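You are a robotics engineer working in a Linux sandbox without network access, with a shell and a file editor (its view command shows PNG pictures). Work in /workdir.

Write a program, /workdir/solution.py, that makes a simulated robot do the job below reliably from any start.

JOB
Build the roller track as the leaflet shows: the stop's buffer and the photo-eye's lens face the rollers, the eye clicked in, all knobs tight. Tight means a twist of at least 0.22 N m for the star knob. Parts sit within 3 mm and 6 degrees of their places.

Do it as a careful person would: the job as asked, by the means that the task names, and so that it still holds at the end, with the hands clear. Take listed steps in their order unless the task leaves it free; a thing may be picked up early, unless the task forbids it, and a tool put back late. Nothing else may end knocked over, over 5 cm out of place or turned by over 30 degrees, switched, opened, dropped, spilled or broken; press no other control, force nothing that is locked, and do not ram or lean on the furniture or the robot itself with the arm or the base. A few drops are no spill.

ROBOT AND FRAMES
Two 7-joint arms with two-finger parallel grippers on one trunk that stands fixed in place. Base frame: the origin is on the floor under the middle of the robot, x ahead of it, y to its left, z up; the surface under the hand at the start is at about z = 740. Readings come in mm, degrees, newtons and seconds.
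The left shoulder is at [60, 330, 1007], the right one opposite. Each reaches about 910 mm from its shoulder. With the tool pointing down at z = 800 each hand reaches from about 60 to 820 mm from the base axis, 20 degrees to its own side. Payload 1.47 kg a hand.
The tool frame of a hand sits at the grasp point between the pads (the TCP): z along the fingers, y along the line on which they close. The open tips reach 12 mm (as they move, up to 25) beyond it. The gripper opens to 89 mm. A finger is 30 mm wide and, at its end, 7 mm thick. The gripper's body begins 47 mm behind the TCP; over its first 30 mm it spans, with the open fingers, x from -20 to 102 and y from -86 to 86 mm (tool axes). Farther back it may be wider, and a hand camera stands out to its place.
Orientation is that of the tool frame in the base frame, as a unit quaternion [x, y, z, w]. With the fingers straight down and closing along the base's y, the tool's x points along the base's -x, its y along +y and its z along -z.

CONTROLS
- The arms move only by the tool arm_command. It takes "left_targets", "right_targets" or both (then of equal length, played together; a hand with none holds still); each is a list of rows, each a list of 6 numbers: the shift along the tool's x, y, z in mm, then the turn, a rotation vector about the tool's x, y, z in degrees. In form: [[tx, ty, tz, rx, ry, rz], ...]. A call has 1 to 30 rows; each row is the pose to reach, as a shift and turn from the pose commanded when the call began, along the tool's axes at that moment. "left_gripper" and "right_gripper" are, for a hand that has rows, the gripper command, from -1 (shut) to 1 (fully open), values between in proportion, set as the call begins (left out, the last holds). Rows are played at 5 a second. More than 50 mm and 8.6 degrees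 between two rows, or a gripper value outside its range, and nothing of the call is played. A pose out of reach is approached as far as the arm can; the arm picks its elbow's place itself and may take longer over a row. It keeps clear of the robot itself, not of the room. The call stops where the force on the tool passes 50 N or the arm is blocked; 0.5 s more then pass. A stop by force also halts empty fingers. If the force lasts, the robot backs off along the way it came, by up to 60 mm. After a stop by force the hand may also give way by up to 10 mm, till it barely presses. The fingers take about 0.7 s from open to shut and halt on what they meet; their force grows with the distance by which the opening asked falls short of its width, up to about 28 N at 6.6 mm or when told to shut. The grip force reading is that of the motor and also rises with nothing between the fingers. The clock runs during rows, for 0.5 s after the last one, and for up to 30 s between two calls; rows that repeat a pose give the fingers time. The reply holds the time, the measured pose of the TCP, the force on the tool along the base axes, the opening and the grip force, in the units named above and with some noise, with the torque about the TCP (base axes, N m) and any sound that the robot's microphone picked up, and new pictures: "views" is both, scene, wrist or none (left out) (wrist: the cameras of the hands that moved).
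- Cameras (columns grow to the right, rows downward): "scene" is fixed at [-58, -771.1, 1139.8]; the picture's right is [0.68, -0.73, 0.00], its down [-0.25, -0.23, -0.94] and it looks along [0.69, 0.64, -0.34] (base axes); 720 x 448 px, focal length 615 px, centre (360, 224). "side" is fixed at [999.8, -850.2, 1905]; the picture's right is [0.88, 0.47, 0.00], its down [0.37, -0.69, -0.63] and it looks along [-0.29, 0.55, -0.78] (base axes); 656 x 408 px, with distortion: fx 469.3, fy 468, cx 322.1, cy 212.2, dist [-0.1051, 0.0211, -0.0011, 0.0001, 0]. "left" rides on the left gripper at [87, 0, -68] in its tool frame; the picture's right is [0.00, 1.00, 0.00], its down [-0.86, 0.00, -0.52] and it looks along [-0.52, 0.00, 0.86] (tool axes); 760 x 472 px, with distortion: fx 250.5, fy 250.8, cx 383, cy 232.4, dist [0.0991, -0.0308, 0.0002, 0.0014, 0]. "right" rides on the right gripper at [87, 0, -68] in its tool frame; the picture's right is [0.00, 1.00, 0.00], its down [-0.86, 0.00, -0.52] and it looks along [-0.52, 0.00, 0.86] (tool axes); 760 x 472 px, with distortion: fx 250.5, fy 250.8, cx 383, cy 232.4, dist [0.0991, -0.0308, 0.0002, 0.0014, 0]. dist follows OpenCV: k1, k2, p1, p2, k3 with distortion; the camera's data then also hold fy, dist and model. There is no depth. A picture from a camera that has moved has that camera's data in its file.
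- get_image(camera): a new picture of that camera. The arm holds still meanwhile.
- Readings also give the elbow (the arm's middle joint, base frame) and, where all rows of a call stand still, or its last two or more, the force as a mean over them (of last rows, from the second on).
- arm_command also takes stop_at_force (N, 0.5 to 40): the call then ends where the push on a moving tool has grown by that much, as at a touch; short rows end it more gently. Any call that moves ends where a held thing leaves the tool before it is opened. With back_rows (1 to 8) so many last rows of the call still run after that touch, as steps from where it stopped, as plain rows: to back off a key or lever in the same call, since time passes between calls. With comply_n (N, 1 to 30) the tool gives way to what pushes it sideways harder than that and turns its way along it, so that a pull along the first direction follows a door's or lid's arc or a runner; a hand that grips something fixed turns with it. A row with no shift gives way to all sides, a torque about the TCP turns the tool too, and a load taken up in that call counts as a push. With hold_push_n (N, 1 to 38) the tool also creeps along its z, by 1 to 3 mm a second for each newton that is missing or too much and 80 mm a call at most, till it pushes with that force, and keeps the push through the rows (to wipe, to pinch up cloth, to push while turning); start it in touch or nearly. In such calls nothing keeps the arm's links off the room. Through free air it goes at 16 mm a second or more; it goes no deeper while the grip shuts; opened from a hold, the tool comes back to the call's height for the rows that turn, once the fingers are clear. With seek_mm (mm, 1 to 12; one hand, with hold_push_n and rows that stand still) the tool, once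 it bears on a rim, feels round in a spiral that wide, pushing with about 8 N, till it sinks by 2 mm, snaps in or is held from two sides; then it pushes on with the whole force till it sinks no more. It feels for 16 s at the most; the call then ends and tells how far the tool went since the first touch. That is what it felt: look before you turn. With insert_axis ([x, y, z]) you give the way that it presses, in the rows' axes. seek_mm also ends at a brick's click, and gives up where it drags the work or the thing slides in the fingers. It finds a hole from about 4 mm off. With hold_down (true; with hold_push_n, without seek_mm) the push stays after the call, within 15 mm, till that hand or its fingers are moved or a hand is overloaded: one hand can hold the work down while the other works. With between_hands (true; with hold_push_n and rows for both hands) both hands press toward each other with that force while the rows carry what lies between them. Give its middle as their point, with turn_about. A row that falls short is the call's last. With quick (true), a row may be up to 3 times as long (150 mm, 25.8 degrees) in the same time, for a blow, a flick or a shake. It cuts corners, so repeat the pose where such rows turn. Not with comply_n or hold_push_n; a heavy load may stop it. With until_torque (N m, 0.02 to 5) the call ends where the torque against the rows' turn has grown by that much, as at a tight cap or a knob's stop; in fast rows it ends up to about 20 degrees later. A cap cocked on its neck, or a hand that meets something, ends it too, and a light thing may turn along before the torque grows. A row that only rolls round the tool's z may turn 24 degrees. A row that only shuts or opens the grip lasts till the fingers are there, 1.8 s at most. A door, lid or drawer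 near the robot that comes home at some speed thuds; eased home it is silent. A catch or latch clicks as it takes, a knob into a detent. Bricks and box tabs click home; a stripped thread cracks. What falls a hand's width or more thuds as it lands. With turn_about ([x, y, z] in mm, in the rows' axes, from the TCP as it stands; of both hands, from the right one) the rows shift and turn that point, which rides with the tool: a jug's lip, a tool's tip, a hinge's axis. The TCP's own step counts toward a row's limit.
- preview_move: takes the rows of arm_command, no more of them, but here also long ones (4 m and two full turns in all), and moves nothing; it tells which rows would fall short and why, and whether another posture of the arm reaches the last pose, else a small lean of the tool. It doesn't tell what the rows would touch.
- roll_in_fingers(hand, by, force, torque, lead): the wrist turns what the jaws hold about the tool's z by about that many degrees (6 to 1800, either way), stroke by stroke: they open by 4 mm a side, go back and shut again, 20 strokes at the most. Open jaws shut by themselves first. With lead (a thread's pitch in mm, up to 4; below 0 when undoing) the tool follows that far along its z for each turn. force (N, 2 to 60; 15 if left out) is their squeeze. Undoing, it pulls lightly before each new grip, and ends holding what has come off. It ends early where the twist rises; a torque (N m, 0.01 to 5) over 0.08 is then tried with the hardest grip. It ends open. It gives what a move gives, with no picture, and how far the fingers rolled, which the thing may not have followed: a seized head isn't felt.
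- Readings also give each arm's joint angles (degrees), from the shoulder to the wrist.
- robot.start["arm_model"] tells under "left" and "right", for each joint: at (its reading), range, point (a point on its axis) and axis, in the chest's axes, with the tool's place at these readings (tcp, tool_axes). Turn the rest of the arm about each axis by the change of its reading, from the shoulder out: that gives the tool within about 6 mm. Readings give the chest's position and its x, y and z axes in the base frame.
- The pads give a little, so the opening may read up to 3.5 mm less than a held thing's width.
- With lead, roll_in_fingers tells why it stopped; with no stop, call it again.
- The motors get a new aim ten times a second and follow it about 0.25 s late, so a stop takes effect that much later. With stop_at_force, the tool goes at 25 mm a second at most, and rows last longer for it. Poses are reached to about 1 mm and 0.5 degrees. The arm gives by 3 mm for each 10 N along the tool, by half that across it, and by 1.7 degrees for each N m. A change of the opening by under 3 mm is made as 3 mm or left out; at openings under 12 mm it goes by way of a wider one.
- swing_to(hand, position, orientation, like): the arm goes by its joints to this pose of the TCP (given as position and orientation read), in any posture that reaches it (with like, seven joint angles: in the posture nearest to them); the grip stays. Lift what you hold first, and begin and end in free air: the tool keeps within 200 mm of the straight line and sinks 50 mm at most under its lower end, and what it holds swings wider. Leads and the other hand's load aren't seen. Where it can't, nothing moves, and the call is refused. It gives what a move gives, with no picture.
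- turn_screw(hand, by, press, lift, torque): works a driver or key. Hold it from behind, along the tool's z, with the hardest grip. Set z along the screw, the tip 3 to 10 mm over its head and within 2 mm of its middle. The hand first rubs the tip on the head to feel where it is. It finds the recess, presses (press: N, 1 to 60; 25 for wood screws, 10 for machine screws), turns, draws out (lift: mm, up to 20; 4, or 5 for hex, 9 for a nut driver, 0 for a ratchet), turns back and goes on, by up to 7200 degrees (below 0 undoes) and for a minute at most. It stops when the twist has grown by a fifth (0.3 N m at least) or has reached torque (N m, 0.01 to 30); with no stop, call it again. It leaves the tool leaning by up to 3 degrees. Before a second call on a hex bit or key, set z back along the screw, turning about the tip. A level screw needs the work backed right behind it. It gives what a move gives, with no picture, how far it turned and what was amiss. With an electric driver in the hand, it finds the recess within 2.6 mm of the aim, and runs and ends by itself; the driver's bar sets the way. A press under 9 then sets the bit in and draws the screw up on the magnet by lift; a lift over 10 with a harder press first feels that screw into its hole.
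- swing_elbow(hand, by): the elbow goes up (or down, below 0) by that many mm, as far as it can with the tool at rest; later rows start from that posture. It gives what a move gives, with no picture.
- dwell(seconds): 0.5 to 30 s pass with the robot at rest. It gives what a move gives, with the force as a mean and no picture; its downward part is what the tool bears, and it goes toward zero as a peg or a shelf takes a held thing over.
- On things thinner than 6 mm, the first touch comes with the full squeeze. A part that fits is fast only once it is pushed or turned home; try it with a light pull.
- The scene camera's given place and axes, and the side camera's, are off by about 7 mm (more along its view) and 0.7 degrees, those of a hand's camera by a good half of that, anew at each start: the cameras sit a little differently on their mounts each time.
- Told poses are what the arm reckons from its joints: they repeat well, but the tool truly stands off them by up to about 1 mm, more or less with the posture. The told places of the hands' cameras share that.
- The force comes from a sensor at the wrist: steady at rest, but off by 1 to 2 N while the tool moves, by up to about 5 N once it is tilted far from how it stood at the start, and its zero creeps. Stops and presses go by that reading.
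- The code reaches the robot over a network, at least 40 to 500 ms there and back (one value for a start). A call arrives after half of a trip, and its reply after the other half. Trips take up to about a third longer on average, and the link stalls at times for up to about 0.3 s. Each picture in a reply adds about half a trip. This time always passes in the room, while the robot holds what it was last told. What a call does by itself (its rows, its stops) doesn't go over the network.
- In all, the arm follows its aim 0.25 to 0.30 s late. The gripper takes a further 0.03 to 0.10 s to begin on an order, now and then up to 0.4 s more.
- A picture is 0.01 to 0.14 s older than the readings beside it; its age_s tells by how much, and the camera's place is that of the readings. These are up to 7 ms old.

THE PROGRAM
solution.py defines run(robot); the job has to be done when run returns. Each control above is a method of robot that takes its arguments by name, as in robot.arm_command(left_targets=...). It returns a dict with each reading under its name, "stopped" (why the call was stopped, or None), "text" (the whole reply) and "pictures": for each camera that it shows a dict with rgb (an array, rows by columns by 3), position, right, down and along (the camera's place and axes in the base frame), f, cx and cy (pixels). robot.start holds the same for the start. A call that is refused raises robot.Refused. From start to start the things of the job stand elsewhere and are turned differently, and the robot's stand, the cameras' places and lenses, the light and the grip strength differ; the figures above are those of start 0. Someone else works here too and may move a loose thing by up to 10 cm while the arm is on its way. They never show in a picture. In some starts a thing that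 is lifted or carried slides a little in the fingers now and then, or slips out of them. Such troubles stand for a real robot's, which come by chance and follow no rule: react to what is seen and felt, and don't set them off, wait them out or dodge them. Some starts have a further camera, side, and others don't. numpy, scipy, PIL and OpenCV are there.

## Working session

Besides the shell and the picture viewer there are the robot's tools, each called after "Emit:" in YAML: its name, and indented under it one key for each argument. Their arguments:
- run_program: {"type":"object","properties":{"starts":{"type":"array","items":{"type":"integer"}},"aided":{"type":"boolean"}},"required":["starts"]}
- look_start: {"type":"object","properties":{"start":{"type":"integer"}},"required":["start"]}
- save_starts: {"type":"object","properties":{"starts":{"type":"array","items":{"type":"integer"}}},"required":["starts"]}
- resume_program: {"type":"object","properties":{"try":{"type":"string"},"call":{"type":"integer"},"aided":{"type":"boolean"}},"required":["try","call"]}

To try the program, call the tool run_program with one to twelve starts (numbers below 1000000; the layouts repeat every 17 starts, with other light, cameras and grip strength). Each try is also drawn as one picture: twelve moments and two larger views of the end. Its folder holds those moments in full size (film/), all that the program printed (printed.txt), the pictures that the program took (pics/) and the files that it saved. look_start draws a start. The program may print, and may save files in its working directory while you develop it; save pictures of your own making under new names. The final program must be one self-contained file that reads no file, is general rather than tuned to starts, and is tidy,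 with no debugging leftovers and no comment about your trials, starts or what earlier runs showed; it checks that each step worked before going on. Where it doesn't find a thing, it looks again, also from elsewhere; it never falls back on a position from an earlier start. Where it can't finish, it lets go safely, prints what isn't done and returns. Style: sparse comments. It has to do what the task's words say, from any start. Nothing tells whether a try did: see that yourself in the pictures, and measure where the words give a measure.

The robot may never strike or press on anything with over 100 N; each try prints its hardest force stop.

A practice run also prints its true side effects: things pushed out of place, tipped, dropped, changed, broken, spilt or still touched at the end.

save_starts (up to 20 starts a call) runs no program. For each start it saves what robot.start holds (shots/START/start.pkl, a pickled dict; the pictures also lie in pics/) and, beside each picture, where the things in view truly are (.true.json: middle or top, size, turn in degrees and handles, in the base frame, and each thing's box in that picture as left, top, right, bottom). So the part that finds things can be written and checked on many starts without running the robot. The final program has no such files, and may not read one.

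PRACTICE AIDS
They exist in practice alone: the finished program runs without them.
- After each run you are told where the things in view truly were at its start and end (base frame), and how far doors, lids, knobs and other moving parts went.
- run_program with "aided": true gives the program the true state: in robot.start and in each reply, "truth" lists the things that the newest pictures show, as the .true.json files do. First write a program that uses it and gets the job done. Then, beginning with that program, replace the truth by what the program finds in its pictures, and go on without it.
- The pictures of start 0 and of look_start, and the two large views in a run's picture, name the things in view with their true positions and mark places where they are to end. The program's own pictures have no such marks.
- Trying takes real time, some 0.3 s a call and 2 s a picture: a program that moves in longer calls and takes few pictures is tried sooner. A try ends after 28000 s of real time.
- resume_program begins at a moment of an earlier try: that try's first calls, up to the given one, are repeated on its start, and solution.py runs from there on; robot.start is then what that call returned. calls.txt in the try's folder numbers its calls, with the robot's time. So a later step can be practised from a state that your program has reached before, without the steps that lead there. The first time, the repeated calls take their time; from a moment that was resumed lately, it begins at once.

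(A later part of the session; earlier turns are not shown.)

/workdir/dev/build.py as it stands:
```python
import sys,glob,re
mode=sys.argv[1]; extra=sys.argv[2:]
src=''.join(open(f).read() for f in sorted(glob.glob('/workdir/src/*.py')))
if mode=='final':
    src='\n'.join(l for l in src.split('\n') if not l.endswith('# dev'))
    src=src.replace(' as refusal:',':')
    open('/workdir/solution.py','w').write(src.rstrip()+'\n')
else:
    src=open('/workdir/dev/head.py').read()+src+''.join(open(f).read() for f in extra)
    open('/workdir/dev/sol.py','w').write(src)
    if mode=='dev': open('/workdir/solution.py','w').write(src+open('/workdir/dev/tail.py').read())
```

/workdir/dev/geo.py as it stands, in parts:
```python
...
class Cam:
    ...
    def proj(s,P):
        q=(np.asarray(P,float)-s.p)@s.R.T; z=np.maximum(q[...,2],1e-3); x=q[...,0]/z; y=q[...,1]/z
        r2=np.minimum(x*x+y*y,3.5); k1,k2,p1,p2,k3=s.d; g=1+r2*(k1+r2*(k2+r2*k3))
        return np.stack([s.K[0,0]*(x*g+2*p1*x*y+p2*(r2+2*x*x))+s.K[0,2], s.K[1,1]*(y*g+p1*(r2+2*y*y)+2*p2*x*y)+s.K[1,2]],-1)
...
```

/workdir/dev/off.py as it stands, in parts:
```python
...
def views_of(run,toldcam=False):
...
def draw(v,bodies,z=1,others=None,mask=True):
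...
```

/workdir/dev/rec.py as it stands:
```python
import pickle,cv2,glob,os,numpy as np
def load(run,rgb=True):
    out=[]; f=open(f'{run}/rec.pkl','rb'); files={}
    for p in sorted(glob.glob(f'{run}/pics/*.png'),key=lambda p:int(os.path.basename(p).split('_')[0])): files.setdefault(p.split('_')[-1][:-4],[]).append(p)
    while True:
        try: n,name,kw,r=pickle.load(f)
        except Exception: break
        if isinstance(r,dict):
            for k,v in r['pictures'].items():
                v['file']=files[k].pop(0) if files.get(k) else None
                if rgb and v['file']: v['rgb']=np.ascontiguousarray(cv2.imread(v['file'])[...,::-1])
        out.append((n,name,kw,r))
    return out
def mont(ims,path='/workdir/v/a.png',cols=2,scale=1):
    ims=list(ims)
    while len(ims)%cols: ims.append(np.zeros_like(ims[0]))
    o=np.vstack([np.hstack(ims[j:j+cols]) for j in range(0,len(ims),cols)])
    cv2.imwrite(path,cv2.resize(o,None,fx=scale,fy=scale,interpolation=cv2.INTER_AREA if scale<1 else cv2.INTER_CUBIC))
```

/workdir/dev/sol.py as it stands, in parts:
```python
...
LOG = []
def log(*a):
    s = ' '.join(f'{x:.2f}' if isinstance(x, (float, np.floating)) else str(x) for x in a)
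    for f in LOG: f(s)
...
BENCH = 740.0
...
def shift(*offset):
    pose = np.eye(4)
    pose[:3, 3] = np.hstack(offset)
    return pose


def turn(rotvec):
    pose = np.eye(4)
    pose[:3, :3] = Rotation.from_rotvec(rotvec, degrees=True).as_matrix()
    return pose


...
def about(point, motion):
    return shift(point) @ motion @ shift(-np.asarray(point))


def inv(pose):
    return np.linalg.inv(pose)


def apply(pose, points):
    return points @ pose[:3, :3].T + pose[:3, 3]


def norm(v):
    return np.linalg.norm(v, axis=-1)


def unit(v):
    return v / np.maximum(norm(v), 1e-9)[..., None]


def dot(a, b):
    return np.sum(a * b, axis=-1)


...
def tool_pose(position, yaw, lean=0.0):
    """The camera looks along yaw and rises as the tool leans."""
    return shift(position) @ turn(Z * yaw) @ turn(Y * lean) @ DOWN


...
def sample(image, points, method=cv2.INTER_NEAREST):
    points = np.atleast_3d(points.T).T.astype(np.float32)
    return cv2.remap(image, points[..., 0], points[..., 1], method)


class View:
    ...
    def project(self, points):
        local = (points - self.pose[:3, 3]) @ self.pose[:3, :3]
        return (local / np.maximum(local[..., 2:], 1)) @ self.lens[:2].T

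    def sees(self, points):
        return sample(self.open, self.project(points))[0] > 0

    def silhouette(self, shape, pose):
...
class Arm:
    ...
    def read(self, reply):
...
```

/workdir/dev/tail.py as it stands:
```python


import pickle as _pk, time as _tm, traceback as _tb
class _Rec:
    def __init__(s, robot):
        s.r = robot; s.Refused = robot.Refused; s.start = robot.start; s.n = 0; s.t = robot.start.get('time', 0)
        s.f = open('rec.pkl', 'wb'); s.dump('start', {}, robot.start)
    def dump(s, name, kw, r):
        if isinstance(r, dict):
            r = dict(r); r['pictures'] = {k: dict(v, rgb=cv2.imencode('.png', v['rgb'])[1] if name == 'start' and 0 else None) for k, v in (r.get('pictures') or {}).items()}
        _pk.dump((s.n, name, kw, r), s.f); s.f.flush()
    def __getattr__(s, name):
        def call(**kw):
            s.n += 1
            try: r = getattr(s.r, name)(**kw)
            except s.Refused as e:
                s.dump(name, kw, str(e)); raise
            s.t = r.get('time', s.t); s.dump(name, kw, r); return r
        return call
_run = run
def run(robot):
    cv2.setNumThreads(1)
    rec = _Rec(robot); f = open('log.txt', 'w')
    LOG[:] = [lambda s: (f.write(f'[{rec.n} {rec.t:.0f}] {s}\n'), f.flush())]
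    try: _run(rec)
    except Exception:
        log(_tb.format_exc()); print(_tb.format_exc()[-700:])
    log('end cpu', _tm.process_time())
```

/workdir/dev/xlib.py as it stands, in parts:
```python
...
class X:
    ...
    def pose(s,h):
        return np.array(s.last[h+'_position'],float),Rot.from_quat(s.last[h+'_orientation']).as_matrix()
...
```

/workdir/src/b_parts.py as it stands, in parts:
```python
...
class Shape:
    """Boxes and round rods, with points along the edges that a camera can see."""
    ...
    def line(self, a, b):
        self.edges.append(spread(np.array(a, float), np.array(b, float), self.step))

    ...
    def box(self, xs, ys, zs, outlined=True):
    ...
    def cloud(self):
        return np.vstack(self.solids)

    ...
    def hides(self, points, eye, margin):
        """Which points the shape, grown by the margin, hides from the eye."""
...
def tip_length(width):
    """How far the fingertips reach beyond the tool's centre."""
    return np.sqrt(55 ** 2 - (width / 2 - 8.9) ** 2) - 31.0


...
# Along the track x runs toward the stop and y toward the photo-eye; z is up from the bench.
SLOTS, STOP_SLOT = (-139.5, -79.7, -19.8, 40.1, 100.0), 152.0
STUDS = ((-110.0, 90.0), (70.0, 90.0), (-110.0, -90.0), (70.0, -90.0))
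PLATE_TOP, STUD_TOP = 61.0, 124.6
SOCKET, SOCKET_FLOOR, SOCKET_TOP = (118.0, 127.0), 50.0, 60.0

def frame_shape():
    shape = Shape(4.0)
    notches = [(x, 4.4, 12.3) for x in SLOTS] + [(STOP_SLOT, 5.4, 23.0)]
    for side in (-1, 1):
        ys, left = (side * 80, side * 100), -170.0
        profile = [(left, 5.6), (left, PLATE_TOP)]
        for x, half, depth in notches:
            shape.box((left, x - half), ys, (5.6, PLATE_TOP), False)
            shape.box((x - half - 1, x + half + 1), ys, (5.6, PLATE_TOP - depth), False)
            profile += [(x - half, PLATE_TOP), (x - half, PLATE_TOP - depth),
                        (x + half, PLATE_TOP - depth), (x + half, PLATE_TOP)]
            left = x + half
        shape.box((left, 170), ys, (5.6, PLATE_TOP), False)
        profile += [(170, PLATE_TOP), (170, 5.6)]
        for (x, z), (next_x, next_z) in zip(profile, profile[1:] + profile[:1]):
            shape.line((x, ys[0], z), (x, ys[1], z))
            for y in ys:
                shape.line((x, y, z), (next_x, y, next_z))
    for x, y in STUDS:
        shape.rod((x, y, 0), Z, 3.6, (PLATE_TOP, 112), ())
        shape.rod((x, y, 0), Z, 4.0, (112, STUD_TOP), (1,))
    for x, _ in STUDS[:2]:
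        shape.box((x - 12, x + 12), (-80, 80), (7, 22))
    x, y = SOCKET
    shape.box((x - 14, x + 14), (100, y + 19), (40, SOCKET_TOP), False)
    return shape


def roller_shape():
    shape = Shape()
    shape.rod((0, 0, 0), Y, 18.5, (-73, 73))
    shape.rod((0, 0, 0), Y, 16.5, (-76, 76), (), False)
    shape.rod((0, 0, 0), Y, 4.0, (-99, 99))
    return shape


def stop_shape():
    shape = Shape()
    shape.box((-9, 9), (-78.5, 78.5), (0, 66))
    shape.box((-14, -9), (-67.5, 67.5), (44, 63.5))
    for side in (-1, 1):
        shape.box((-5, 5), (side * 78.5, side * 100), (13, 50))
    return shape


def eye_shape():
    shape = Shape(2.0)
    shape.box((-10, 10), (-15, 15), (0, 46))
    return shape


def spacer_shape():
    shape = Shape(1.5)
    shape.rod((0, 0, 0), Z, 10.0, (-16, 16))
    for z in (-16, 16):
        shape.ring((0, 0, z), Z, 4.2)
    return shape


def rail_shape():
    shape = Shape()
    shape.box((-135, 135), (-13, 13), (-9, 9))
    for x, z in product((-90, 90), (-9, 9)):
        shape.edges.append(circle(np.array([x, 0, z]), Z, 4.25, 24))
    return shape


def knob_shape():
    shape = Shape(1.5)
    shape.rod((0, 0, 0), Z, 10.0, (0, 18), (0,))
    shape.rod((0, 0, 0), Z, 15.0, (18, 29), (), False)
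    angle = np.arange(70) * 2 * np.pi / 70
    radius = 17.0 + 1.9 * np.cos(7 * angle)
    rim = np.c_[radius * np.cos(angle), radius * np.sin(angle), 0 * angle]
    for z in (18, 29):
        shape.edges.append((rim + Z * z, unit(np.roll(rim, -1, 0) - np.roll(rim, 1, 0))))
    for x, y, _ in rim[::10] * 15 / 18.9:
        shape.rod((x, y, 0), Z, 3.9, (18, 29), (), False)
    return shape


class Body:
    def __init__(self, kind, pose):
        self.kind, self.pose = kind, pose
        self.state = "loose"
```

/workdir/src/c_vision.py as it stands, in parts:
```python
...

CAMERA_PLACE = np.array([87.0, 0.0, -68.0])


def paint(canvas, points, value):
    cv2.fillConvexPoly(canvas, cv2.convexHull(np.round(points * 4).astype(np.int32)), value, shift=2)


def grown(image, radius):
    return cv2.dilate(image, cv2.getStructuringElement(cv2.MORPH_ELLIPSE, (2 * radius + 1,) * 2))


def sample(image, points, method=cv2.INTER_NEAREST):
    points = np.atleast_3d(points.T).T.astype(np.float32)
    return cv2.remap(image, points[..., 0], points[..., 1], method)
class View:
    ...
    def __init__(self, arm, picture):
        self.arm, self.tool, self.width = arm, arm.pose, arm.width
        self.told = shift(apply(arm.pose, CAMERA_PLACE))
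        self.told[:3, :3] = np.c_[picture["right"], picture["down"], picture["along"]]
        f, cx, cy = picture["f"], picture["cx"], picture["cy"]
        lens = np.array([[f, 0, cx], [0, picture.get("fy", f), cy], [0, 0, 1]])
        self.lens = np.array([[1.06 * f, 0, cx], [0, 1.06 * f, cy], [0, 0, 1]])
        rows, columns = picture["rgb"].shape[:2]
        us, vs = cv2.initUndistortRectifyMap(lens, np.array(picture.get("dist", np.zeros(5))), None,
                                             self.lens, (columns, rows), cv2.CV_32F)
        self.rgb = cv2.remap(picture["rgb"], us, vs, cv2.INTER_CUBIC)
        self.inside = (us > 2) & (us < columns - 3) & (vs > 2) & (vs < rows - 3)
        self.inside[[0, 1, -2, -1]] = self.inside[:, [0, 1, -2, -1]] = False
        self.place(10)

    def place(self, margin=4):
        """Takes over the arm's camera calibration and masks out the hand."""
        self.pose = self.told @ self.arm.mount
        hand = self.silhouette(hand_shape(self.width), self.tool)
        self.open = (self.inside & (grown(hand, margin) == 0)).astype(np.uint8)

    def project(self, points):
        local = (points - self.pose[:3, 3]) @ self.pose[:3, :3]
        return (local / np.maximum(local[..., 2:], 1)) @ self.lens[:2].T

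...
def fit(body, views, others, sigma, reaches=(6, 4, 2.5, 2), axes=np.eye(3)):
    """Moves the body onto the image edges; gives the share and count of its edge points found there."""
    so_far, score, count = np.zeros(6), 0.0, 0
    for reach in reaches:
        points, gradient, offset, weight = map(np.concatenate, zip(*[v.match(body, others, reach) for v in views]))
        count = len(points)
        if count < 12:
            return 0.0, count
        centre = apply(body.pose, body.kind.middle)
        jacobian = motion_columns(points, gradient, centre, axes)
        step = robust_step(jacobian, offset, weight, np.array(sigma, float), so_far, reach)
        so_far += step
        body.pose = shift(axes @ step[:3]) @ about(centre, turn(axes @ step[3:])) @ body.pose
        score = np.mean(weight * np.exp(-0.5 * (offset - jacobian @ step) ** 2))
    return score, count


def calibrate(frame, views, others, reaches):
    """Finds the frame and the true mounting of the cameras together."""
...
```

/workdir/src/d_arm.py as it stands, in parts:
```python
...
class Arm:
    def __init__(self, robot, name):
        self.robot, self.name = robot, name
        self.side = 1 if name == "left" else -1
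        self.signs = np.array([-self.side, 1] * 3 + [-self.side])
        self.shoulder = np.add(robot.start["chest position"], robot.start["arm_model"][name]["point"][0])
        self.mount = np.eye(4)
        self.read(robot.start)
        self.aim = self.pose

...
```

```bash
cd /workdir; python3 - <<'E'
s=open('src/b_parts.py').read()
s=s.replace("SLOTS, STOP_SLOT = (-139.5, -79.7, -19.8, 40.1, 100.0), 152.0","SLOTS, STOP_SLOT = (-140.0, -80.0, -20.0, 40.0, 100.0), 152.0")
s=s.replace("PLATE_TOP, STUD_TOP = 61.0, 124.6","PLATE_TOP, STUD_TOP = 61.8, 125.0").replace("5.6","6.8").replace("(118.0, 127.0), 50.0, 60.0","(118.0, 126.8), 50.5, 60.5").replace("(7, 22)","(8, 22.7)").replace("4.4, 12.3","4.4, 12.1").replace("(side * 80, side * 100), -170.0","(side * 80.1, side * 100.2), -170.0")
s=s.replace("(-73, 73))","(-75.4, 75.4))").replace("Y, 16.5, (-76, 76), (), False)","Y, 15.6, (-78.2, 78.2), (0, 1), False)").replace("Y, 4.0, (-99, 99)","Y, 3.5, (-99, 99)")
s=s.replace("(-14, -9), (-67.5, 67.5), (44, 63.5)","(-14.8, -9), (-67.5, 67.5), (46.5, 63.8)").replace("(13, 50))","(13.2, 50.2))")
s=s.replace("Z, 10.0, (0, 18), (0,))","Z, 10.5, (0, 17.5), (0,))").replace("15.0, (18, 29)","15.5, (17.5, 27.5)").replace("17.0 + 1.9 *","17.7 + 1.6 *").replace("for z in (18, 29)","for z in (17.5, 27.5)").replace("* 15 / 18.9","* 0.78").replace("3.9, (18, 29)","3.9, (17.5, 27.5)")
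open('src/b_parts.py','w').write(s)
E
python3 dev/build.py lib; cd dev; python3 prep.py; cat > t.py <<'E'
from dims import *
st={}; orth=[]
for V,B in W:
    for v in V[::2]:
        im=cv2.GaussianBlur(v.rgb.astype(np.float32),(0,0),1)+4; L=np.log(im); a=L[...,1]-L[...,0]; b=L[...,2]-L[...,1]
        g=(a>.12)&(b<.06)&(v.open>0)&(a-2*b>.3)
        ref=np.median(L[g],0); st.setdefault('ref',[]).append([ref[1]-ref[0],ref[2]-ref[1],np.exp(ref[1])])
        F=np.stack([a-(ref[1]-ref[0]),b-(ref[2]-ref[1]),L.max(2)-ref[1]],-1)
        st.setdefault('green',[]).extend(F[cv2.erode(g.astype(np.uint8),np.ones((5,5)))>0][::50])
        S=[v.silhouette(x.kind.shape,x.pose) for x in B]; tot=sum(S)
        for x,s in zip(B,S):
            m=cv2.erode(s,np.ones((3,3)))&(tot==1)&v.open
            st.setdefault(x.kind.name,[]).extend(F[m>0][::3])
    # ortho
    xs,ys=np.meshgrid(np.arange(1100,250,-2.5),np.arange(700,-700,-2.5),indexing='ij'); P=np.stack([xs,ys,0*xs+740],-1); acc=np.zeros(P.shape); bw=np.zeros(xs.shape)
    for v in V:
        uv=v.project(P); w=sample(v.open,uv)*unit(v.pose[:3,3]-P)[...,2]*(((P-v.pose[:3,3])@v.pose[:3,2])>0); m=w>bw; acc[m]=sample(v.rgb,uv)[m]; bw[m]=w[m]
    orth.append(acc[...,::-1].astype(np.uint8))
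for k,x in st.items(): print(k,*[np.percentile(np.array(x)[:,i],[2,10,50,90,98]) for i in range(3)])
mont(orth,cols=3,scale=.9)
E
python3 t.py
```

```text
steel 32 score 0.48 0.64 d [-0.08 -0.2  -0.14] [0.63 0.42 0.57] 
rubber 8 score 0.69 0.75 d [ 0.12 -0.56  0.77] [0.48 0.56 0.52] 
stop 8 score 0.8 0.84 d [ 0.39 -0.11 -0.51] [3.21 0.57 0.67] [0. 0. 0. 0. 0. 0. 0. 0.]
rail 16 score 0.8 0.92 d [-0.21 -0.33  0.97] [0.7  0.48 0.52] 
spacer 32 score 0.67 0.82 d [ 0.07 -0.41  0.36] [0.76 0.5  0.7 ] 
eye 8 score 0.78 0.86 d [ 0.24 -0.82  0.7 ] [1.11 0.95 1.  ] [ 10. 110.  70. 110. 120.  30. 120. 100.]
knob 16 score 0.49 0.72 d [-0.07 -0.24  0.19] [0.88 0.57 0.82] 
ref [0.23 0.27 0.31 0.36 0.37] [-0.07 -0.06 -0.03 -0.    0.01] [ 88.35  94.1  107.2  126.73 137.05]
green [-0.05 -0.03 -0.    0.03  0.04] [-0.02 -0.01 -0.    0.01  0.02] [-0.53 -0.24  0.01  0.13  0.21]
frame [-0.26 -0.23 -0.01  0.19  0.22] [0.05 0.13 0.41 0.56 0.6 ] [-0.77 -0.23  0.5   0.78  0.85]
steel [-0.46 -0.33 -0.26 -0.22 -0.18] [-0.19  0.01  0.09  0.13  0.14] [-1.05 -0.24  0.48  0.85  0.92]
rubber [-1.29 -1.23 -1.06 -0.41 -0.21] [-0.13 -0.03  0.02  0.07  0.12] [-1.18 -0.36  0.52  0.72  0.8 ]
stop [-0.44 -0.43 -0.41 -0.28 -0.21] [-1.49 -1.35 -0.97 -0.04  0.16] [-0.87 -0.56  0.44  0.76  0.84]
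rail [-0.34 -0.29 -0.25 -0.2  -0.18] [-0.    0.01  0.09  0.13  0.15] [0.02 0.23 0.77 0.92 0.97]
spacer [-0.28 -0.24 -0.12 -0.03  0.01] [0.03 0.06 0.11 0.16 0.25] [-0.89 -0.61 -0.22  0.68  0.83]
eye [-1.08 -0.94 -0.75 -0.56 -0.53] [-0.91 -0.79 -0.35 -0.21 -0.1 ] [-0.47 -0.06  0.7   0.9   0.94]
knob [-0.26 -0.25 -0.23 -0.08 -0.01] [0.04 0.09 0.13 0.15 0.17] [-1.38 -1.11 -0.24  0.19  0.69]
```

View /workdir/v/a.png

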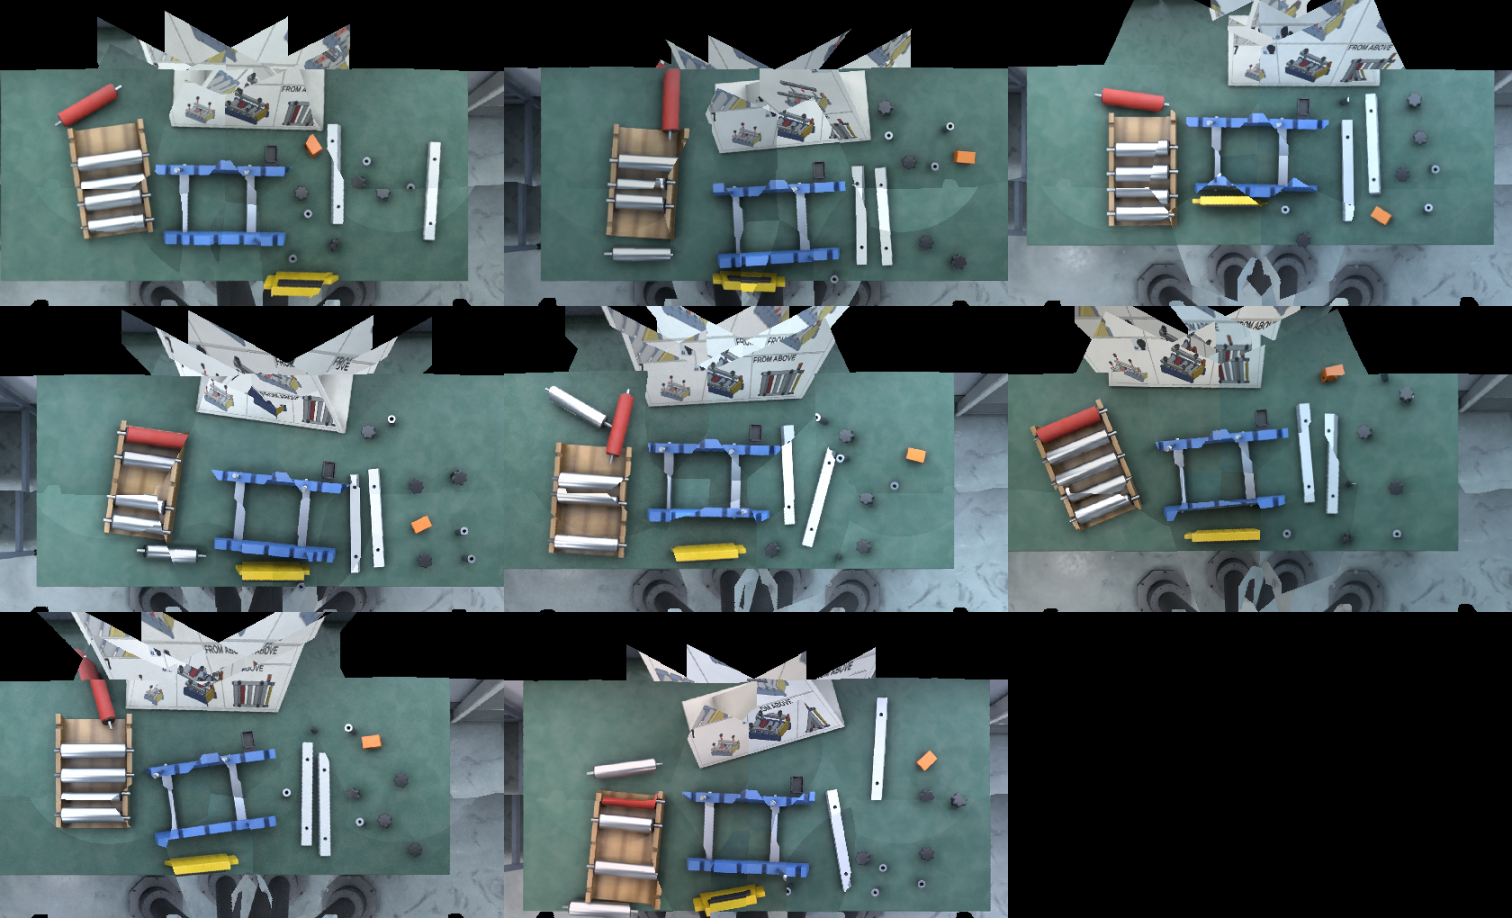

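```bash
cd /workdir/dev; cat > t.py <<'E'
from dims import *
out=[]
for V,B in W:
    e=[b for b in B if b.kind.name=='eye'][0]; row=[]
    for c,n,a,b in(((0,-15,23),-Y,X,Z),((0,15,23),Y,X,Z),((0,0,46),Z,X,Y),((0,0,0),-Z,X,Y)):
        A,Bb=np.meshgrid(np.arange(-15,15,.33),np.arange(26,-26,-.33)); P=apply(e.pose,np.array(c)+A[...,None]*a+Bb[...,None]*b); cw=apply(e.pose,np.array(c,float))
        q=[(dot(unit(v.pose[:3,3]-cw),e.pose[:3,:3]@n)/norm(v.pose[:3,3]-cw)*v.sees(cw[None])[0],i) for i,v in enumerate(V)]; w,i=max(q)
        row.append(sample(V[i].rgb,V[i].project(P),cv2.INTER_CUBIC)[...,::-1]*int(w>5e-4))
    out.append(np.hstack(row))
top=np.vstack([np.hstack(out[:4]),np.hstack(out[4:])]).astype(np.uint8)
# leaflet panels: template match by SIFT homography against layout 0
sift=cv2.SIFT_create(); ref=load('/workdir/runs/006_start48'); 
import json
ims=[]
for i in range(17):
    s=pickle.load(open(f'../shots/{i}/start.pkl','rb')); best=None
    from geo import Cam
    t=json.load(open(f'../shots/{i}/pics/000_scene.true.json'))['things'][0]; c=np.array(t['centre'],float)
    p=s['pictures']['right']; C=Cam(p); A,Bb=np.meshgrid(np.arange(330,-330,-3.7),np.arange(250,-110,-3.7))
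    P=np.stack([c[0]+165+Bb*.5,c[1]+A,740+Bb*.866],-1); 
    k=max(('left','right'),key=lambda k:-abs(s['pictures'][k]['position'][1]-c[1]+100)); 
    A,Bb=np.meshgrid(np.arange(20,-280,-1.24),np.arange(150,-40,-1.24)); P=np.stack([c[0]+185+Bb*.5,c[1]+A,740+Bb*.866],-1)
    uv=Cam(s['pictures'][k]).proj(P).astype(np.float32); ims.append(cv2.remap(s['pictures'][k]['rgb'],uv[...,0],uv[...,1],cv2.INTER_CUBIC)[...,::-1])
ims.append(ims[0]*0); low=np.vstack([np.hstack(ims[j:j+6]) for j in(0,6,12)]); w=min(top.shape[1],low.shape[1])
cv2.imwrite('../v/a.png',np.vstack([top[:,:w],low[:,:w]]))
E
python3 t.py
```

```text
(no output)
```

View /workdir/v/a.png

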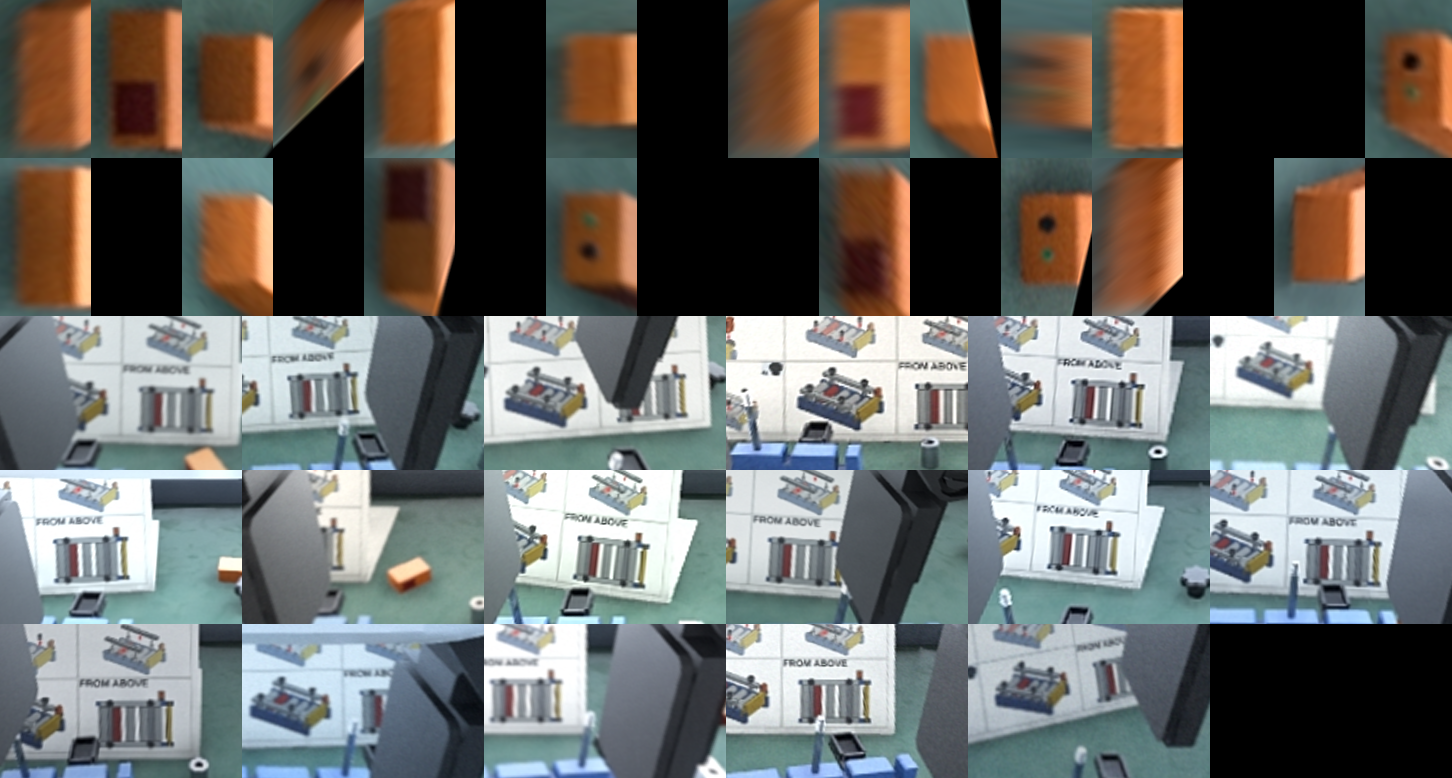

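```bash
cd /workdir; python3 - <<'E'
s=open('src/b_parts.py').read()
s=s[:s.index('class Body:')]+'''def rack_shape():
    shape = Shape(6.0)
    shape.box((-150, 150), (-92, 92), (0, 8))
    for side in (-1, 1):
        shape.box((-150, 150), (side * 80, side * 92), (8, 34))
    return shape


def leaflet_shape():
    shape = Shape(6.0)
    for z in range(0, 300, 30):
        shape.box((0, 2), (-190, 190), (z, z + 30), False)
    shape.line((0, -190, 0), (0, 190, 0))
    for y in (-190, 190):
        shape.line((0, y, 0), (0, y, 300))
    return shape


# ---------------------------------------------------------------- parts

PAD_SPOTS = ((0, 8, 0.0), (0, 4, 0.8), (8, 5, 1.5), (-8, 5, 1.5))


def grasps(point, yaw, width, best_lean=0, most_lean=45, cost=0.0):
    """Tool poses in a part's frame: from above it, leaning about the line on which the fingers close."""
    return [(tool_pose(point, yaw + half, lean) @ shift(x, 0, depth - tip_length(width)), width,
             cost + extra + ((lean - best_lean) / 28) ** 2 + max(-lean, 0) / 30)
            for half, lean, (x, depth, extra) in product((0, 180), (0, 8, 15, 22, 30, 37, 45, 52, 60, -15, -30, -45),
                                                         PAD_SPOTS) if abs(lean) <= most_lean]


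class Kind:
    """rests: the ways it may lie, the usual one first; twins: turns that leave it the same;
    period: the yaw after which its outline repeats; guesses: yaws that the outline cannot tell apart."""

    def __init__(self, name, count, shape, colour, rests=((0, 0, 0),), holds=(), twins=(np.eye(4),), axis=None,
                 period=180, guesses=(0,), height=None):
        self.name, self.count, self.shape, self.colour = name, count, shape, colour
        self.axis, self.period, self.guesses, self.height = axis, period, guesses, height
        self.cloud = shape.cloud()
        self.middle = (self.cloud.min(0) + self.cloud.max(0)) / 2
        self.rests = [shift(0, 0, BENCH - apply(turn(r), self.cloud)[:, 2].min()) @ turn(r) for r in rests]
        self.twins = np.array([about(self.middle * Z, twin) for twin in twins])
        self.grasps, self.widths, self.costs = map(np.array, zip(*holds)) if holds else ([], [], [])


def spins(axis, step, flips=(0,)):
    return [turn(X * flip) @ turn(axis * angle) for flip in flips for angle in range(0, 360, step)]


def roller_kind(name, count, colour):
    holds = [g for y in (0, -20, 20) for g in grasps((0, y, 2), 90, 37, 10, cost=abs(y) / 8)]
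    kind = Kind(name, count, roller_shape(), colour, holds=holds, twins=spins(Y, 10), axis=Y)
    kind.rests.append(shift(0, 0, 11.5) @ kind.rests[0])
    return kind


FRAME = Kind("track frame", 1, frame_shape(), "blue", guesses=(0, 180), height=PLATE_TOP)
FRAME.rests = [shift(0, 0, BENCH)]
RACK = Kind("roller rack", 1, rack_shape(), "wood")
LEAFLET = Kind("leaflet", 1, leaflet_shape(), "pale", [(0, 30, 0)], period=360, height=40)
STEEL, RUBBER = roller_kind("steel roller", 4, "grey"), roller_kind("rubber roller", 1, "red")
STOP = Kind("end stop", 1, stop_shape(), "yellow", [(0, 0, 0), (0, 90, 0), (0, -96, 0)], guesses=(0, 180),
            holds=[g for y in (0, -25, 25) for g in grasps((-2.9, y, 55), 90, 23.8, 10, cost=abs(y) / 10)])
EYE = Kind("photo-eye", 1, eye_shape(), "orange", [(0, 90, 0), (0, 0, 0), (90, 0, 0)],
           holds=grasps((0, 0, 36), 90, 20, 15) + grasps((0, 0, 36), 0, 30, 15, 60)
           + [g for x in (-4, 4) for g in grasps((x, 0, 35), 0, 30, 15, 60, 0.5)]
           + [(about((0, 0, 23), turn(Y * a)) @ pose, width, cost) for a in (-90, 90)
              for pose, width, cost in grasps((0, 0, 27), 0, 30) + grasps((0, 0, 27), 90, 46)])
SPACER = Kind("spacer", 4, spacer_shape(), "grey", [(0, 0, 0), (90, 0, 0)], axis=Z, twins=spins(Z, 15, (0, 180)),
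              holds=[g for g in grasps((0, 0, 8), 0, 20, 22, 60) if g[0][1, 1] > 0])
RAIL = Kind("guide rail", 2, rail_shape(), "pale", [(0, 0, 0), (90, 0, 0)], twins=spins(Z, 180, (0, 180)),
            holds=[g for x in (0, -20, 20) for g in grasps((x, 0, 2.5), 0, 26, 5, cost=abs(x) / 8) if g[0][1, 1] > 0])
KNOB = Kind("star knob", 4, knob_shape(), "dark", [(0, 0, 0), (180, 0, 0), (63, 0, 0)], axis=Z, twins=spins(Z, 15),
            guesses=(0, 17, 34), holds=[g for g in grasps((0, 0, 22), 0, 37.3, 10, 60) if g[0][1, 1] > 0])
PARTS = (RUBBER, STEEL, STOP, RAIL, EYE, KNOB, SPACER)


class Body:
    def __init__(self, kind, pose):
        self.kind, self.pose = kind, pose
        self.seat = None

    def middle(self):
        return apply(self.pose, self.kind.middle)


'''
open('src/b_parts.py','w').write(s)
s=open('src/c_vision.py').read()
s=s.replace('''        self.place(10)
''','''        self.place(10)
        self.tones = self.against_bench()
''')
s=s.replace('''    def project(self''','''    def against_bench(self):
        """Greenness, blueness and brightness of each pixel, compared with the bench top."""
        red, green, blue = cv2.split(np.log(cv2.GaussianBlur(self.rgb.astype(np.float32), (0, 0), 0.8) + 4))
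        tones = np.stack([green - red, blue - green, np.maximum(np.maximum(red, green), blue)], axis=-1)
        bench = (tones[..., 0] > 0.17) & (np.abs(tones[..., 1] + 0.04) < 0.1) & (self.open > 0)
        if bench.sum() > 5000:
            self.arm.bench_tone = np.median(tones[bench], axis=0)
        return (tones - self.arm.bench_tone).astype(np.float16)

    def coloured(self, colour):
        return COLOURS[colour](*np.moveaxis(self.tones.astype(np.float32), -1, 0))

    def project(self''')
s=s.replace('''CAMERA_PLACE = np.array([87.0, 0.0, -68.0])
''','''CAMERA_PLACE = np.array([87.0, 0.0, -68.0])
COLOURS = {
    "bench": lambda g, b, light: (np.abs(g) < 0.08) & (np.abs(b) < 0.05),
    "blue": lambda g, b, light: b > 0.28,
    "red": lambda g, b, light: (g < -0.7) & (b > -0.14),
    "yellow": lambda g, b, light: (g > -0.55) & (b < -0.5),
    "orange": lambda g, b, light: (g < -0.48) & (b < -0.1) & (light - g > 0.8),
    "wood": lambda g, b, light: (g < -0.36) & (g > -0.85) & (b < -0.05) & (b > -0.6),
    "grey": lambda g, b, light: (g > -0.42) & (b > -0.03) & (b < 0.28) & (b - 0.5 * g > 0.075),
    "pale": lambda g, b, light: (g > -0.42) & (g < -0.12) & (np.abs(b - 0.05) < 0.18) & (light > 0.12),
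    "dark": lambda g, b, light: (g > -0.42) & (b > 0) & (b < 0.28) & (b - 0.5 * g > 0.11) & (light < 0.4),
}
''')
s=s.replace("centre = apply(body.pose, body.kind.middle)","centre = body.middle()")
s+='''# ---------------------------------------------------------------- finding things

WORK_AREA = (np.array([210.0, -720.0]), np.array([1110.0, 720.0]))
CELL = 3.0


def plan_view(views, masks, area, height):
    """From +1 where the views show the mask at that height to -1 where they show something else."""
    xs, ys = np.meshgrid(*[np.arange(low, high, CELL) for low, high in zip(*area)])
    points = np.stack([xs, ys, np.full(xs.shape, height)], axis=-1)
    total, weights = np.zeros(xs.shape), np.full(xs.shape, 0.02)
    for view, mask in zip(views, masks):
        ray = unit(points - view.pose[:3, 3])
        value = sample(mask, view.project(points), cv2.INTER_LINEAR)
        weight = ray[..., 2] ** 2 * (ray @ view.pose[:3, 2] > 0.2)
        total += weight * value
        weights += weight * np.abs(value)
    return (total / weights).astype(np.float32)


def stencil(kind, pose, height):
    """+1 spread over the part's section at that height and -1 over a band around it."""
    half = int(norm(apply(pose, kind.cloud)[:, :2]).max() / CELL) + 5
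    inside = np.zeros((2 * half + 1,) * 2, np.uint8)
    for solid in kind.shape.solids:
        points = apply(pose, solid)
        if points[:, 2].min() < height < points[:, 2].max():
            paint(inside, points[:, :2] / CELL + half, 1)
    band = grown(inside, 3) - grown(inside, 1)
    return (inside / max(inside.sum(), 1) - band / max(band.sum(), 1)).astype(np.float32)


def hunches(kind, rest, views, masks, area, most):
    """Poses at which the colours suggest the part."""
    points = apply(rest, kind.cloud)
    rest = shift(-apply(rest, kind.middle) * [1, 1, 0]) @ rest
    low = points[:, 2].min()
    levels = [low + share * (kind.height or np.ptp(points[:, 2])) for share in (0.25, 0.88)]
    plans = [plan_view(views, masks, area, level) for level in levels]
    upright = kind.axis is not None and abs(rest[2, :3] @ kind.axis) > 0.99
    step = np.clip(400 / np.ptp(points[:, :2], axis=0).max(), 2, 15)
    yaws = [0] if upright else np.arange(0, kind.period if rest[2, 2] > 0.8 else 360, step)
    best, best_yaw = np.full(plans[0].shape, -1.0, np.float32), np.zeros(plans[0].shape)
    for yaw in yaws:
        response = sum(cv2.filter2D(plan, -1, stencil(kind, turn(Z * yaw) @ rest, level),
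                                    borderType=cv2.BORDER_CONSTANT) for plan, level in zip(plans, levels)) / 4
        best_yaw[response > best] = yaw
        best = np.maximum(best, response)
    rows, columns = np.nonzero((best == grown(best, 5)) & (best > 0.22))
    return [(best[r, c], shift(area[0] + CELL * np.array([c, r]), 0) @ turn(Z * best_yaw[r, c]) @ rest)
            for r, c in sorted(zip(rows, columns), key=lambda cell: -best[cell])[:most]]


def nearest_views(views, point, count=4):
    seeing = [view for view in views if view.sees(point + 12 * np.array([X, Y, -X, -Y])).sum() > 1]
    return sorted(seeing, key=lambda view: norm(view.pose[:3, 3] - point))[:count]


def resting_slack(kind):
    return [6, 6, 4, 2, 2, 8] if kind in (STEEL, RUBBER) else [6, 6, 0.3, 0.1, 0.1, 10]


def find(kind, views, known, wanted, area=WORK_AREA, rests=None):
    """The most likely bodies of a kind among what the known ones leave unexplained."""
    masks = []
    for view in views:
        free = view.open.copy()
        for body in known:
            if body.kind is not RACK:
                free[view.silhouette(body.kind.shape, body.pose) > 0] = 0
        masks.append(np.where(view.coloured(kind.colour), 1, -1).astype(np.float32) * free)
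    candidates = []
    for rest in kind.rests if rests is None else rests:
        for hunch, pose in hunches(kind, rest, views, masks, area, wanted + 2):
            centre = apply(pose, kind.middle)
            near = views if kind in (FRAME, LEAFLET, RACK) else nearest_views(views, centre)
            for guess in kind.guesses if near else ():
                body = Body(kind, about(pose[:3, 3], turn(Z * guess)) @ pose)
                score, count = fit(body, near, known, resting_slack(kind), (8, 5, 3, 2))
                log("   ?", kind.name, body.middle(), "hunch", hunch, "fit", score, count)  # dev
                if score > 0.42 and score + hunch > 0.85:
                    candidates.append((score + 0.5 * hunch, body))
    found = []
    for _, body in sorted(candidates, key=lambda c: -c[0]):
        if len(found) < wanted and not any(overlap(body, other) for other in known + found):
            found.append(body)
    return found


def overlap(a, b):
    local = apply(inv(b.pose), a.middle())
    return any(np.all((local > solid.min(0) - 4) & (local < solid.max(0) + 4)) for solid in b.kind.shape.solids)


def orient_eye(eye, views, others):
    """Turns the eye's model so that its lens and dark lamp lie where they are seen; tells if that is sure."""
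    marks = (((0, -15, 33.7), (0, -15, 12.3), -Y, (3, 0, 4), 1.0), ((0, -5.5, 46), (0, 10.5, 46), Z, (0.8, 0.8, 0), 0.7))
    options = []
    for twin in spins(Z, 180, (0, 180)):
        pose, support = eye.pose @ about(EYE.middle, twin), []
        for (spot, plain, normal, size, dark), view in product(marks, views):
            patch = np.array(list(product((-1, 0, 1), repeat=3))) * size
            points = apply(pose, np.vstack([spot + patch, plain + patch]))
            camera = view.pose[:3, 3]
            facing = unit(camera - points[13]) @ pose[:3, :3] @ normal
            hidden = any(b.kind.shape.hides(apply(inv(b.pose), points), apply(inv(b.pose), camera), 1).any()
                         for b in others if b is not eye)
            sharp = facing * max(size) ** 0.5 * 250 / norm(camera - points[13])
            if sharp > 0.55 and view.sees(points).all() and not hidden:
                green = sample(view.rgb, view.project(points), cv2.INTER_LINEAR)[0, :, 1] + 4.0
                contrast = np.log(green[27:].mean() / green[:27].mean()) / dark
                support.append(min(sharp, 1.5) * (np.clip(contrast, -0.5, 1) - 0.35))
        options.append((sum(support), pose))
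    options.sort(key=lambda option: -option[0])
    log("  eye support", np.array([o[0] for o in options]))  # dev
    eye.pose = options[0][1]
    return options[0][0] > 0.3 and options[0][0] - options[1][0] > 0.4


'''
open('src/c_vision.py','w').write(s)
s=open('src/d_arm.py').read()
s=s.replace("        self.mount = np.eye(4)\n","        self.mount, self.bench_tone = np.eye(4), np.array([0.31, -0.03, 4.7])\n")
open('src/d_arm.py','w').write(s)
E
python3 dev/build.py lib; cd dev; cat > t.py <<'E'
from off import *
import time,sys
L=[]; LOG.append(L.append); ims=[]; out={}
for run in sorted(glob.glob('/workdir/runs/006*')):
    arms,V,T=views_of(run); t0=time.time(); L.clear()
    S=[V[i] for i in(0,1,2,8,9,10)]
    area=(np.array([330.,-330]),np.array([900.,330]))
    m=[np.where(v.coloured('blue'),1,-1).astype(np.float32)*v.open for v in S]
    h,P=hunches(FRAME,FRAME.rests[0],S,m,area,1)[0]
    if P[0,1]<0: P=P@turn(Z*180)
    f=Body(FRAME,P); p0=P[:3,3].copy(); s=calibrate(f,V,[],(14,10,7,4,2.5,2)); t1=time.time()
    S=[V[i] for i in(0,1,2,6,8,9,10,14)]
    B=[f]
    for k in (LEAFLET,RACK)+PARTS: B+=find(k,S,B,k.count,rests=k.rests[:2 if k in(STEEL,RUBBER) else 1])
    err=[min([norm(b.middle()-t['centre']) for b in B if b.kind.name==t['name']]+[99]) for t in T[1:]]
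    e=[b for b in B if b.kind is EYE]
    print(run[-2:],round(h,2),f.pose[:3,3]-p0,round(s,2),len(B),np.round(err),e and orient_eye(e[0],S,B),L[-1][13:],round(t1-t0),round(time.time()-t1))
    open(f'/tmp/{run[-2:]}.log','w').write('\n'.join(L)); out[run]=([a.mount for a in arms.values()],[(b.kind.name,b.pose,0) for b in B])
    ims+=[draw(V[1],B),draw(V[9],B)]
mont(ims[4:10]); pickle.dump(out,open('det.pkl','wb'))
E
python3 t.py; cat /tmp/37.log | cut -c1-100 | awk 'NR%1==0' | head -70
```

```text
34 0.43 [-2.92 -4.03 -0.03] 0.81 18 [1. 4. 2. 0. 1. 0. 1. 1. 1. 1. 1. 1. 1. 1. 2.] True  [ 1.16 -0.22 -0.22 -1.47] 2 14
36 0.36 [-2.44 -2.85 -0.1 ] 0.84 18 [1. 1. 2. 1. 2. 1. 1. 1. 1. 1. 1. 1. 1. 2. 2.] False  [ 0.    0.   -0.18 -0.24] 2 13
37 0.33 [-0.92 -7.76 -0.05] 0.32 19 [1. 2. 1. 2. 2. 1. 1. 1. 1. 1. 1. 1. 1. 2. 2.] True  [ 0.45  0.    0.   -0.59] 1 13
44 0.39 [ 0.19  0.02 -0.02] 0.85 20 [1. 1. 1. 2. 1. 1. 1. 1. 2. 1. 2. 1. 2. 2. 2.] False  [ 0.    0.   -0.25 -0.26] 2 14
47 0.51 [ 2.89 -3.33 -0.09] 0.83 18 [0. 1. 5. 1. 7. 0. 1. 1. 1. 1. 1. 1. 1. 2. 2.] False  [ 0.    0.   -0.23 -0.27] 2 14
48 0.49 [ 0.05 -7.48 -0.03] 0.81 19 [ 1.  2.  1.  2.  1.  0.  0.  1.  1.  1.  1. 99.  2.  2.  2.] True  [ 0.45  0.    0.   -0.61] 2 14
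49 0.52 [ 2.15 -4.15 -0.05] 0.83 19 [1. 2. 1. 1. 1. 0. 1. 1. 1. 1. 1. 1. 1. 1. 1.] False  [0 0 0 0] 2 14
50 0.37 [-1.7   0.79 -0.17] 0.85 18 [ 1.  2. 99.  2. 12.  6.  1.  1.  1.  3.  2.  2.  2.  2.  2.] False  [0 0 0 0] 2 13
calibrated [ 0.97  1.37 -3.3   0.44  0.41 -0.39 -0.51  3.29  1.63 -0.17  0.02 -0.14] [0.33 0.27 0.19
   ? leaflet [ 798.35 -149.73  870.41] hunch 0.48 fit 0.19 189
   ? leaflet [801.78 -97.26 870.4 ] hunch 0.47 fit 0.17 207
   ? leaflet [ 570.  -582.   870.4] hunch 0.35 fit 0.00 0
   ? roller rack [624.18 326.18 756.49] hunch 0.40 fit 0.49 1377
   ? roller rack [656.76 326.24 756.87] hunch 0.36 fit 0.38 1442
   ? roller rack [527.89 325.95 756.66] hunch 0.28 fit 0.35 1282
   ? rubber roller [812.61 359.21 758.2 ] hunch 0.65 fit 0.75 478
   ? rubber roller [586.06  53.47 757.5 ] hunch 0.30 fit 0.21 313
   ? rubber roller [ 584.51 -128.58  761.09] hunch 0.29 fit 0.26 350
   ? rubber roller [812.62 359.03 758.71] hunch 0.68 fit 0.75 480
   ? rubber roller [579.03  52.54 774.17] hunch 0.32 fit 0.25 321
   ? rubber roller [ 582.59 -134.64  772.27] hunch 0.32 fit 0.23 430
   ? steel roller [ 639.   -321.88  750.1 ] hunch 0.66 fit 0.36 546
   ? steel roller [504.71 326.48 755.31] hunch 0.64 fit 0.42 326
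   ? steel roller [ 751.72 -312.31  757.51] hunch 0.60 fit 0.32 465
   ? steel roller [683.88 326.04 769.48] hunch 0.60 fit 0.78 453
   ? steel roller [ 673.83 -315.46  758.07] hunch 0.58 fit 0.30 531
   ? steel roller [623.95 325.9  769.85] hunch 0.56 fit 0.80 533
   ? steel roller [505.7  325.57 770.21] hunch 0.67 fit 0.45 409
   ? steel roller [623.9  325.84 769.98] hunch 0.67 fit 0.80 536
   ? steel roller [683.84 326.01 769.61] hunch 0.65 fit 0.77 454
   ? steel roller [563.3  325.78 769.44] hunch 0.62 fit 0.63 469
   ? steel roller [ 634.13 -319.44  771.66] hunch 0.51 fit 0.27 544
   ? steel roller [674.11 127.86 767.24] hunch 0.47 fit 0.36 485
   ? end stop [535.74  77.82 773.53] hunch 0.69 fit 0.79 1289
   ? end stop [541.47  77.87 773.58] hunch 0.69 fit 0.67 1337
   ? end stop [575.36 -34.08 773.09] hunch 0.38 fit 0.43 686
   ? end stop [581.01 -29.35 773.12] hunch 0.38 fit 0.27 559
   ? end stop [757.39  47.86 773.02] hunch 0.38 fit 0.42 647
   ? end stop [765.03  47.72 772.99] hunch 0.38 fit 0.43 558
   ? guide rail [ 696.4  -316.65  749.46] hunch 0.81 fit 0.94 663
   ? guide rail [ 624.54 -239.37  749.4 ] hunch 0.71 fit 0.90 916
   ? guide rail [875.66 -44.26 749.11] hunch 0.50 fit 0.60 924
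   ? guide rail [868.94 -85.41 749.14] hunch 0.49 fit 0.37 944
   ? photo-eye [ 501.38 -339.67  750.36] hunch 0.84 fit 0.84 378
   ? photo-eye [504. 375. 750.] hunch 0.37 fit 0.00 4
   ? photo-eye [624. 378. 750.] hunch 0.37 fit 0.00 10
   ? star knob [ 622.21 -395.06  753.76] hunch 0.67 fit 0.64 368
   ? star knob [ 622.27 -395.08  753.77] hunch 0.67 fit 0.62 366
   ? star knob [ 621.99 -394.59  753.75] hunch 0.67 fit 0.63 367
   ? star knob [ 812.53 -426.31  753.87] hunch 0.65 fit 0.53 266
   ? star knob [ 812.66 -425.33  754.  ] hunch 0.65 fit 0.59 268
   ? star knob [ 812.64 -425.31  754.01] hunch 0.65 fit 0.60 272
   ? star knob [ 716.95 -441.73  753.7 ] hunch 0.62 fit 0.61 230
   ? star knob [ 716.43 -440.69  753.69] hunch 0.62 fit 0.72 231
   ? star knob [ 716.34 -440.54  753.72] hunch 0.62 fit 0.72 231
   ? star knob [ 441.15 -118.41  753.56] hunch 0.57 fit 0.71 371
   ? star knob [ 440.59 -118.06  753.8 ] hunch 0.57 fit 0.52 380
   ? star knob [ 440.98 -117.8   753.56] hunch 0.57 fit 0.71 370
   ? star knob [962.69 -30.76 753.76] hunch 0.45 fit 0.46 88
   ? star knob [961.05 -33.34 753.75] hunch 0.45 fit 0.39 91
   ? star knob [961.99 -31.46 753.75] hunch 0.45 fit 0.46 92
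   ? star knob [ 299.66 -222.04  753.72] hunch 0.42 fit 0.27 143
   ? star knob [ 299.29 -222.05  753.73] hunch 0.42 fit 0.25 145
   ? star knob [ 296.62 -222.75  753.75] hunch 0.42 fit 0.21 138
   ? spacer [518.5 -73.2 755.8] hunch 0.79 fit 0.75 455
   ? spacer [ 519.7  -461.05  756.27] hunch 0.75 fit 0.67 331
   ? spacer [ 635.31 -476.94  756.29] hunch 0.73 fit 0.80 321
   ? spacer [ 817.29 -229.94  755.92] hunch 0.69 fit 0.76 333
   ? spacer [651.36 380.77 756.  ] hunch 0.38 fit 0.11 173
   ? spacer [ 867.15 -162.19  755.93] hunch 0.35 fit 0.30 332
  eye support [ 0.45  0.    0.   -0.59]
```

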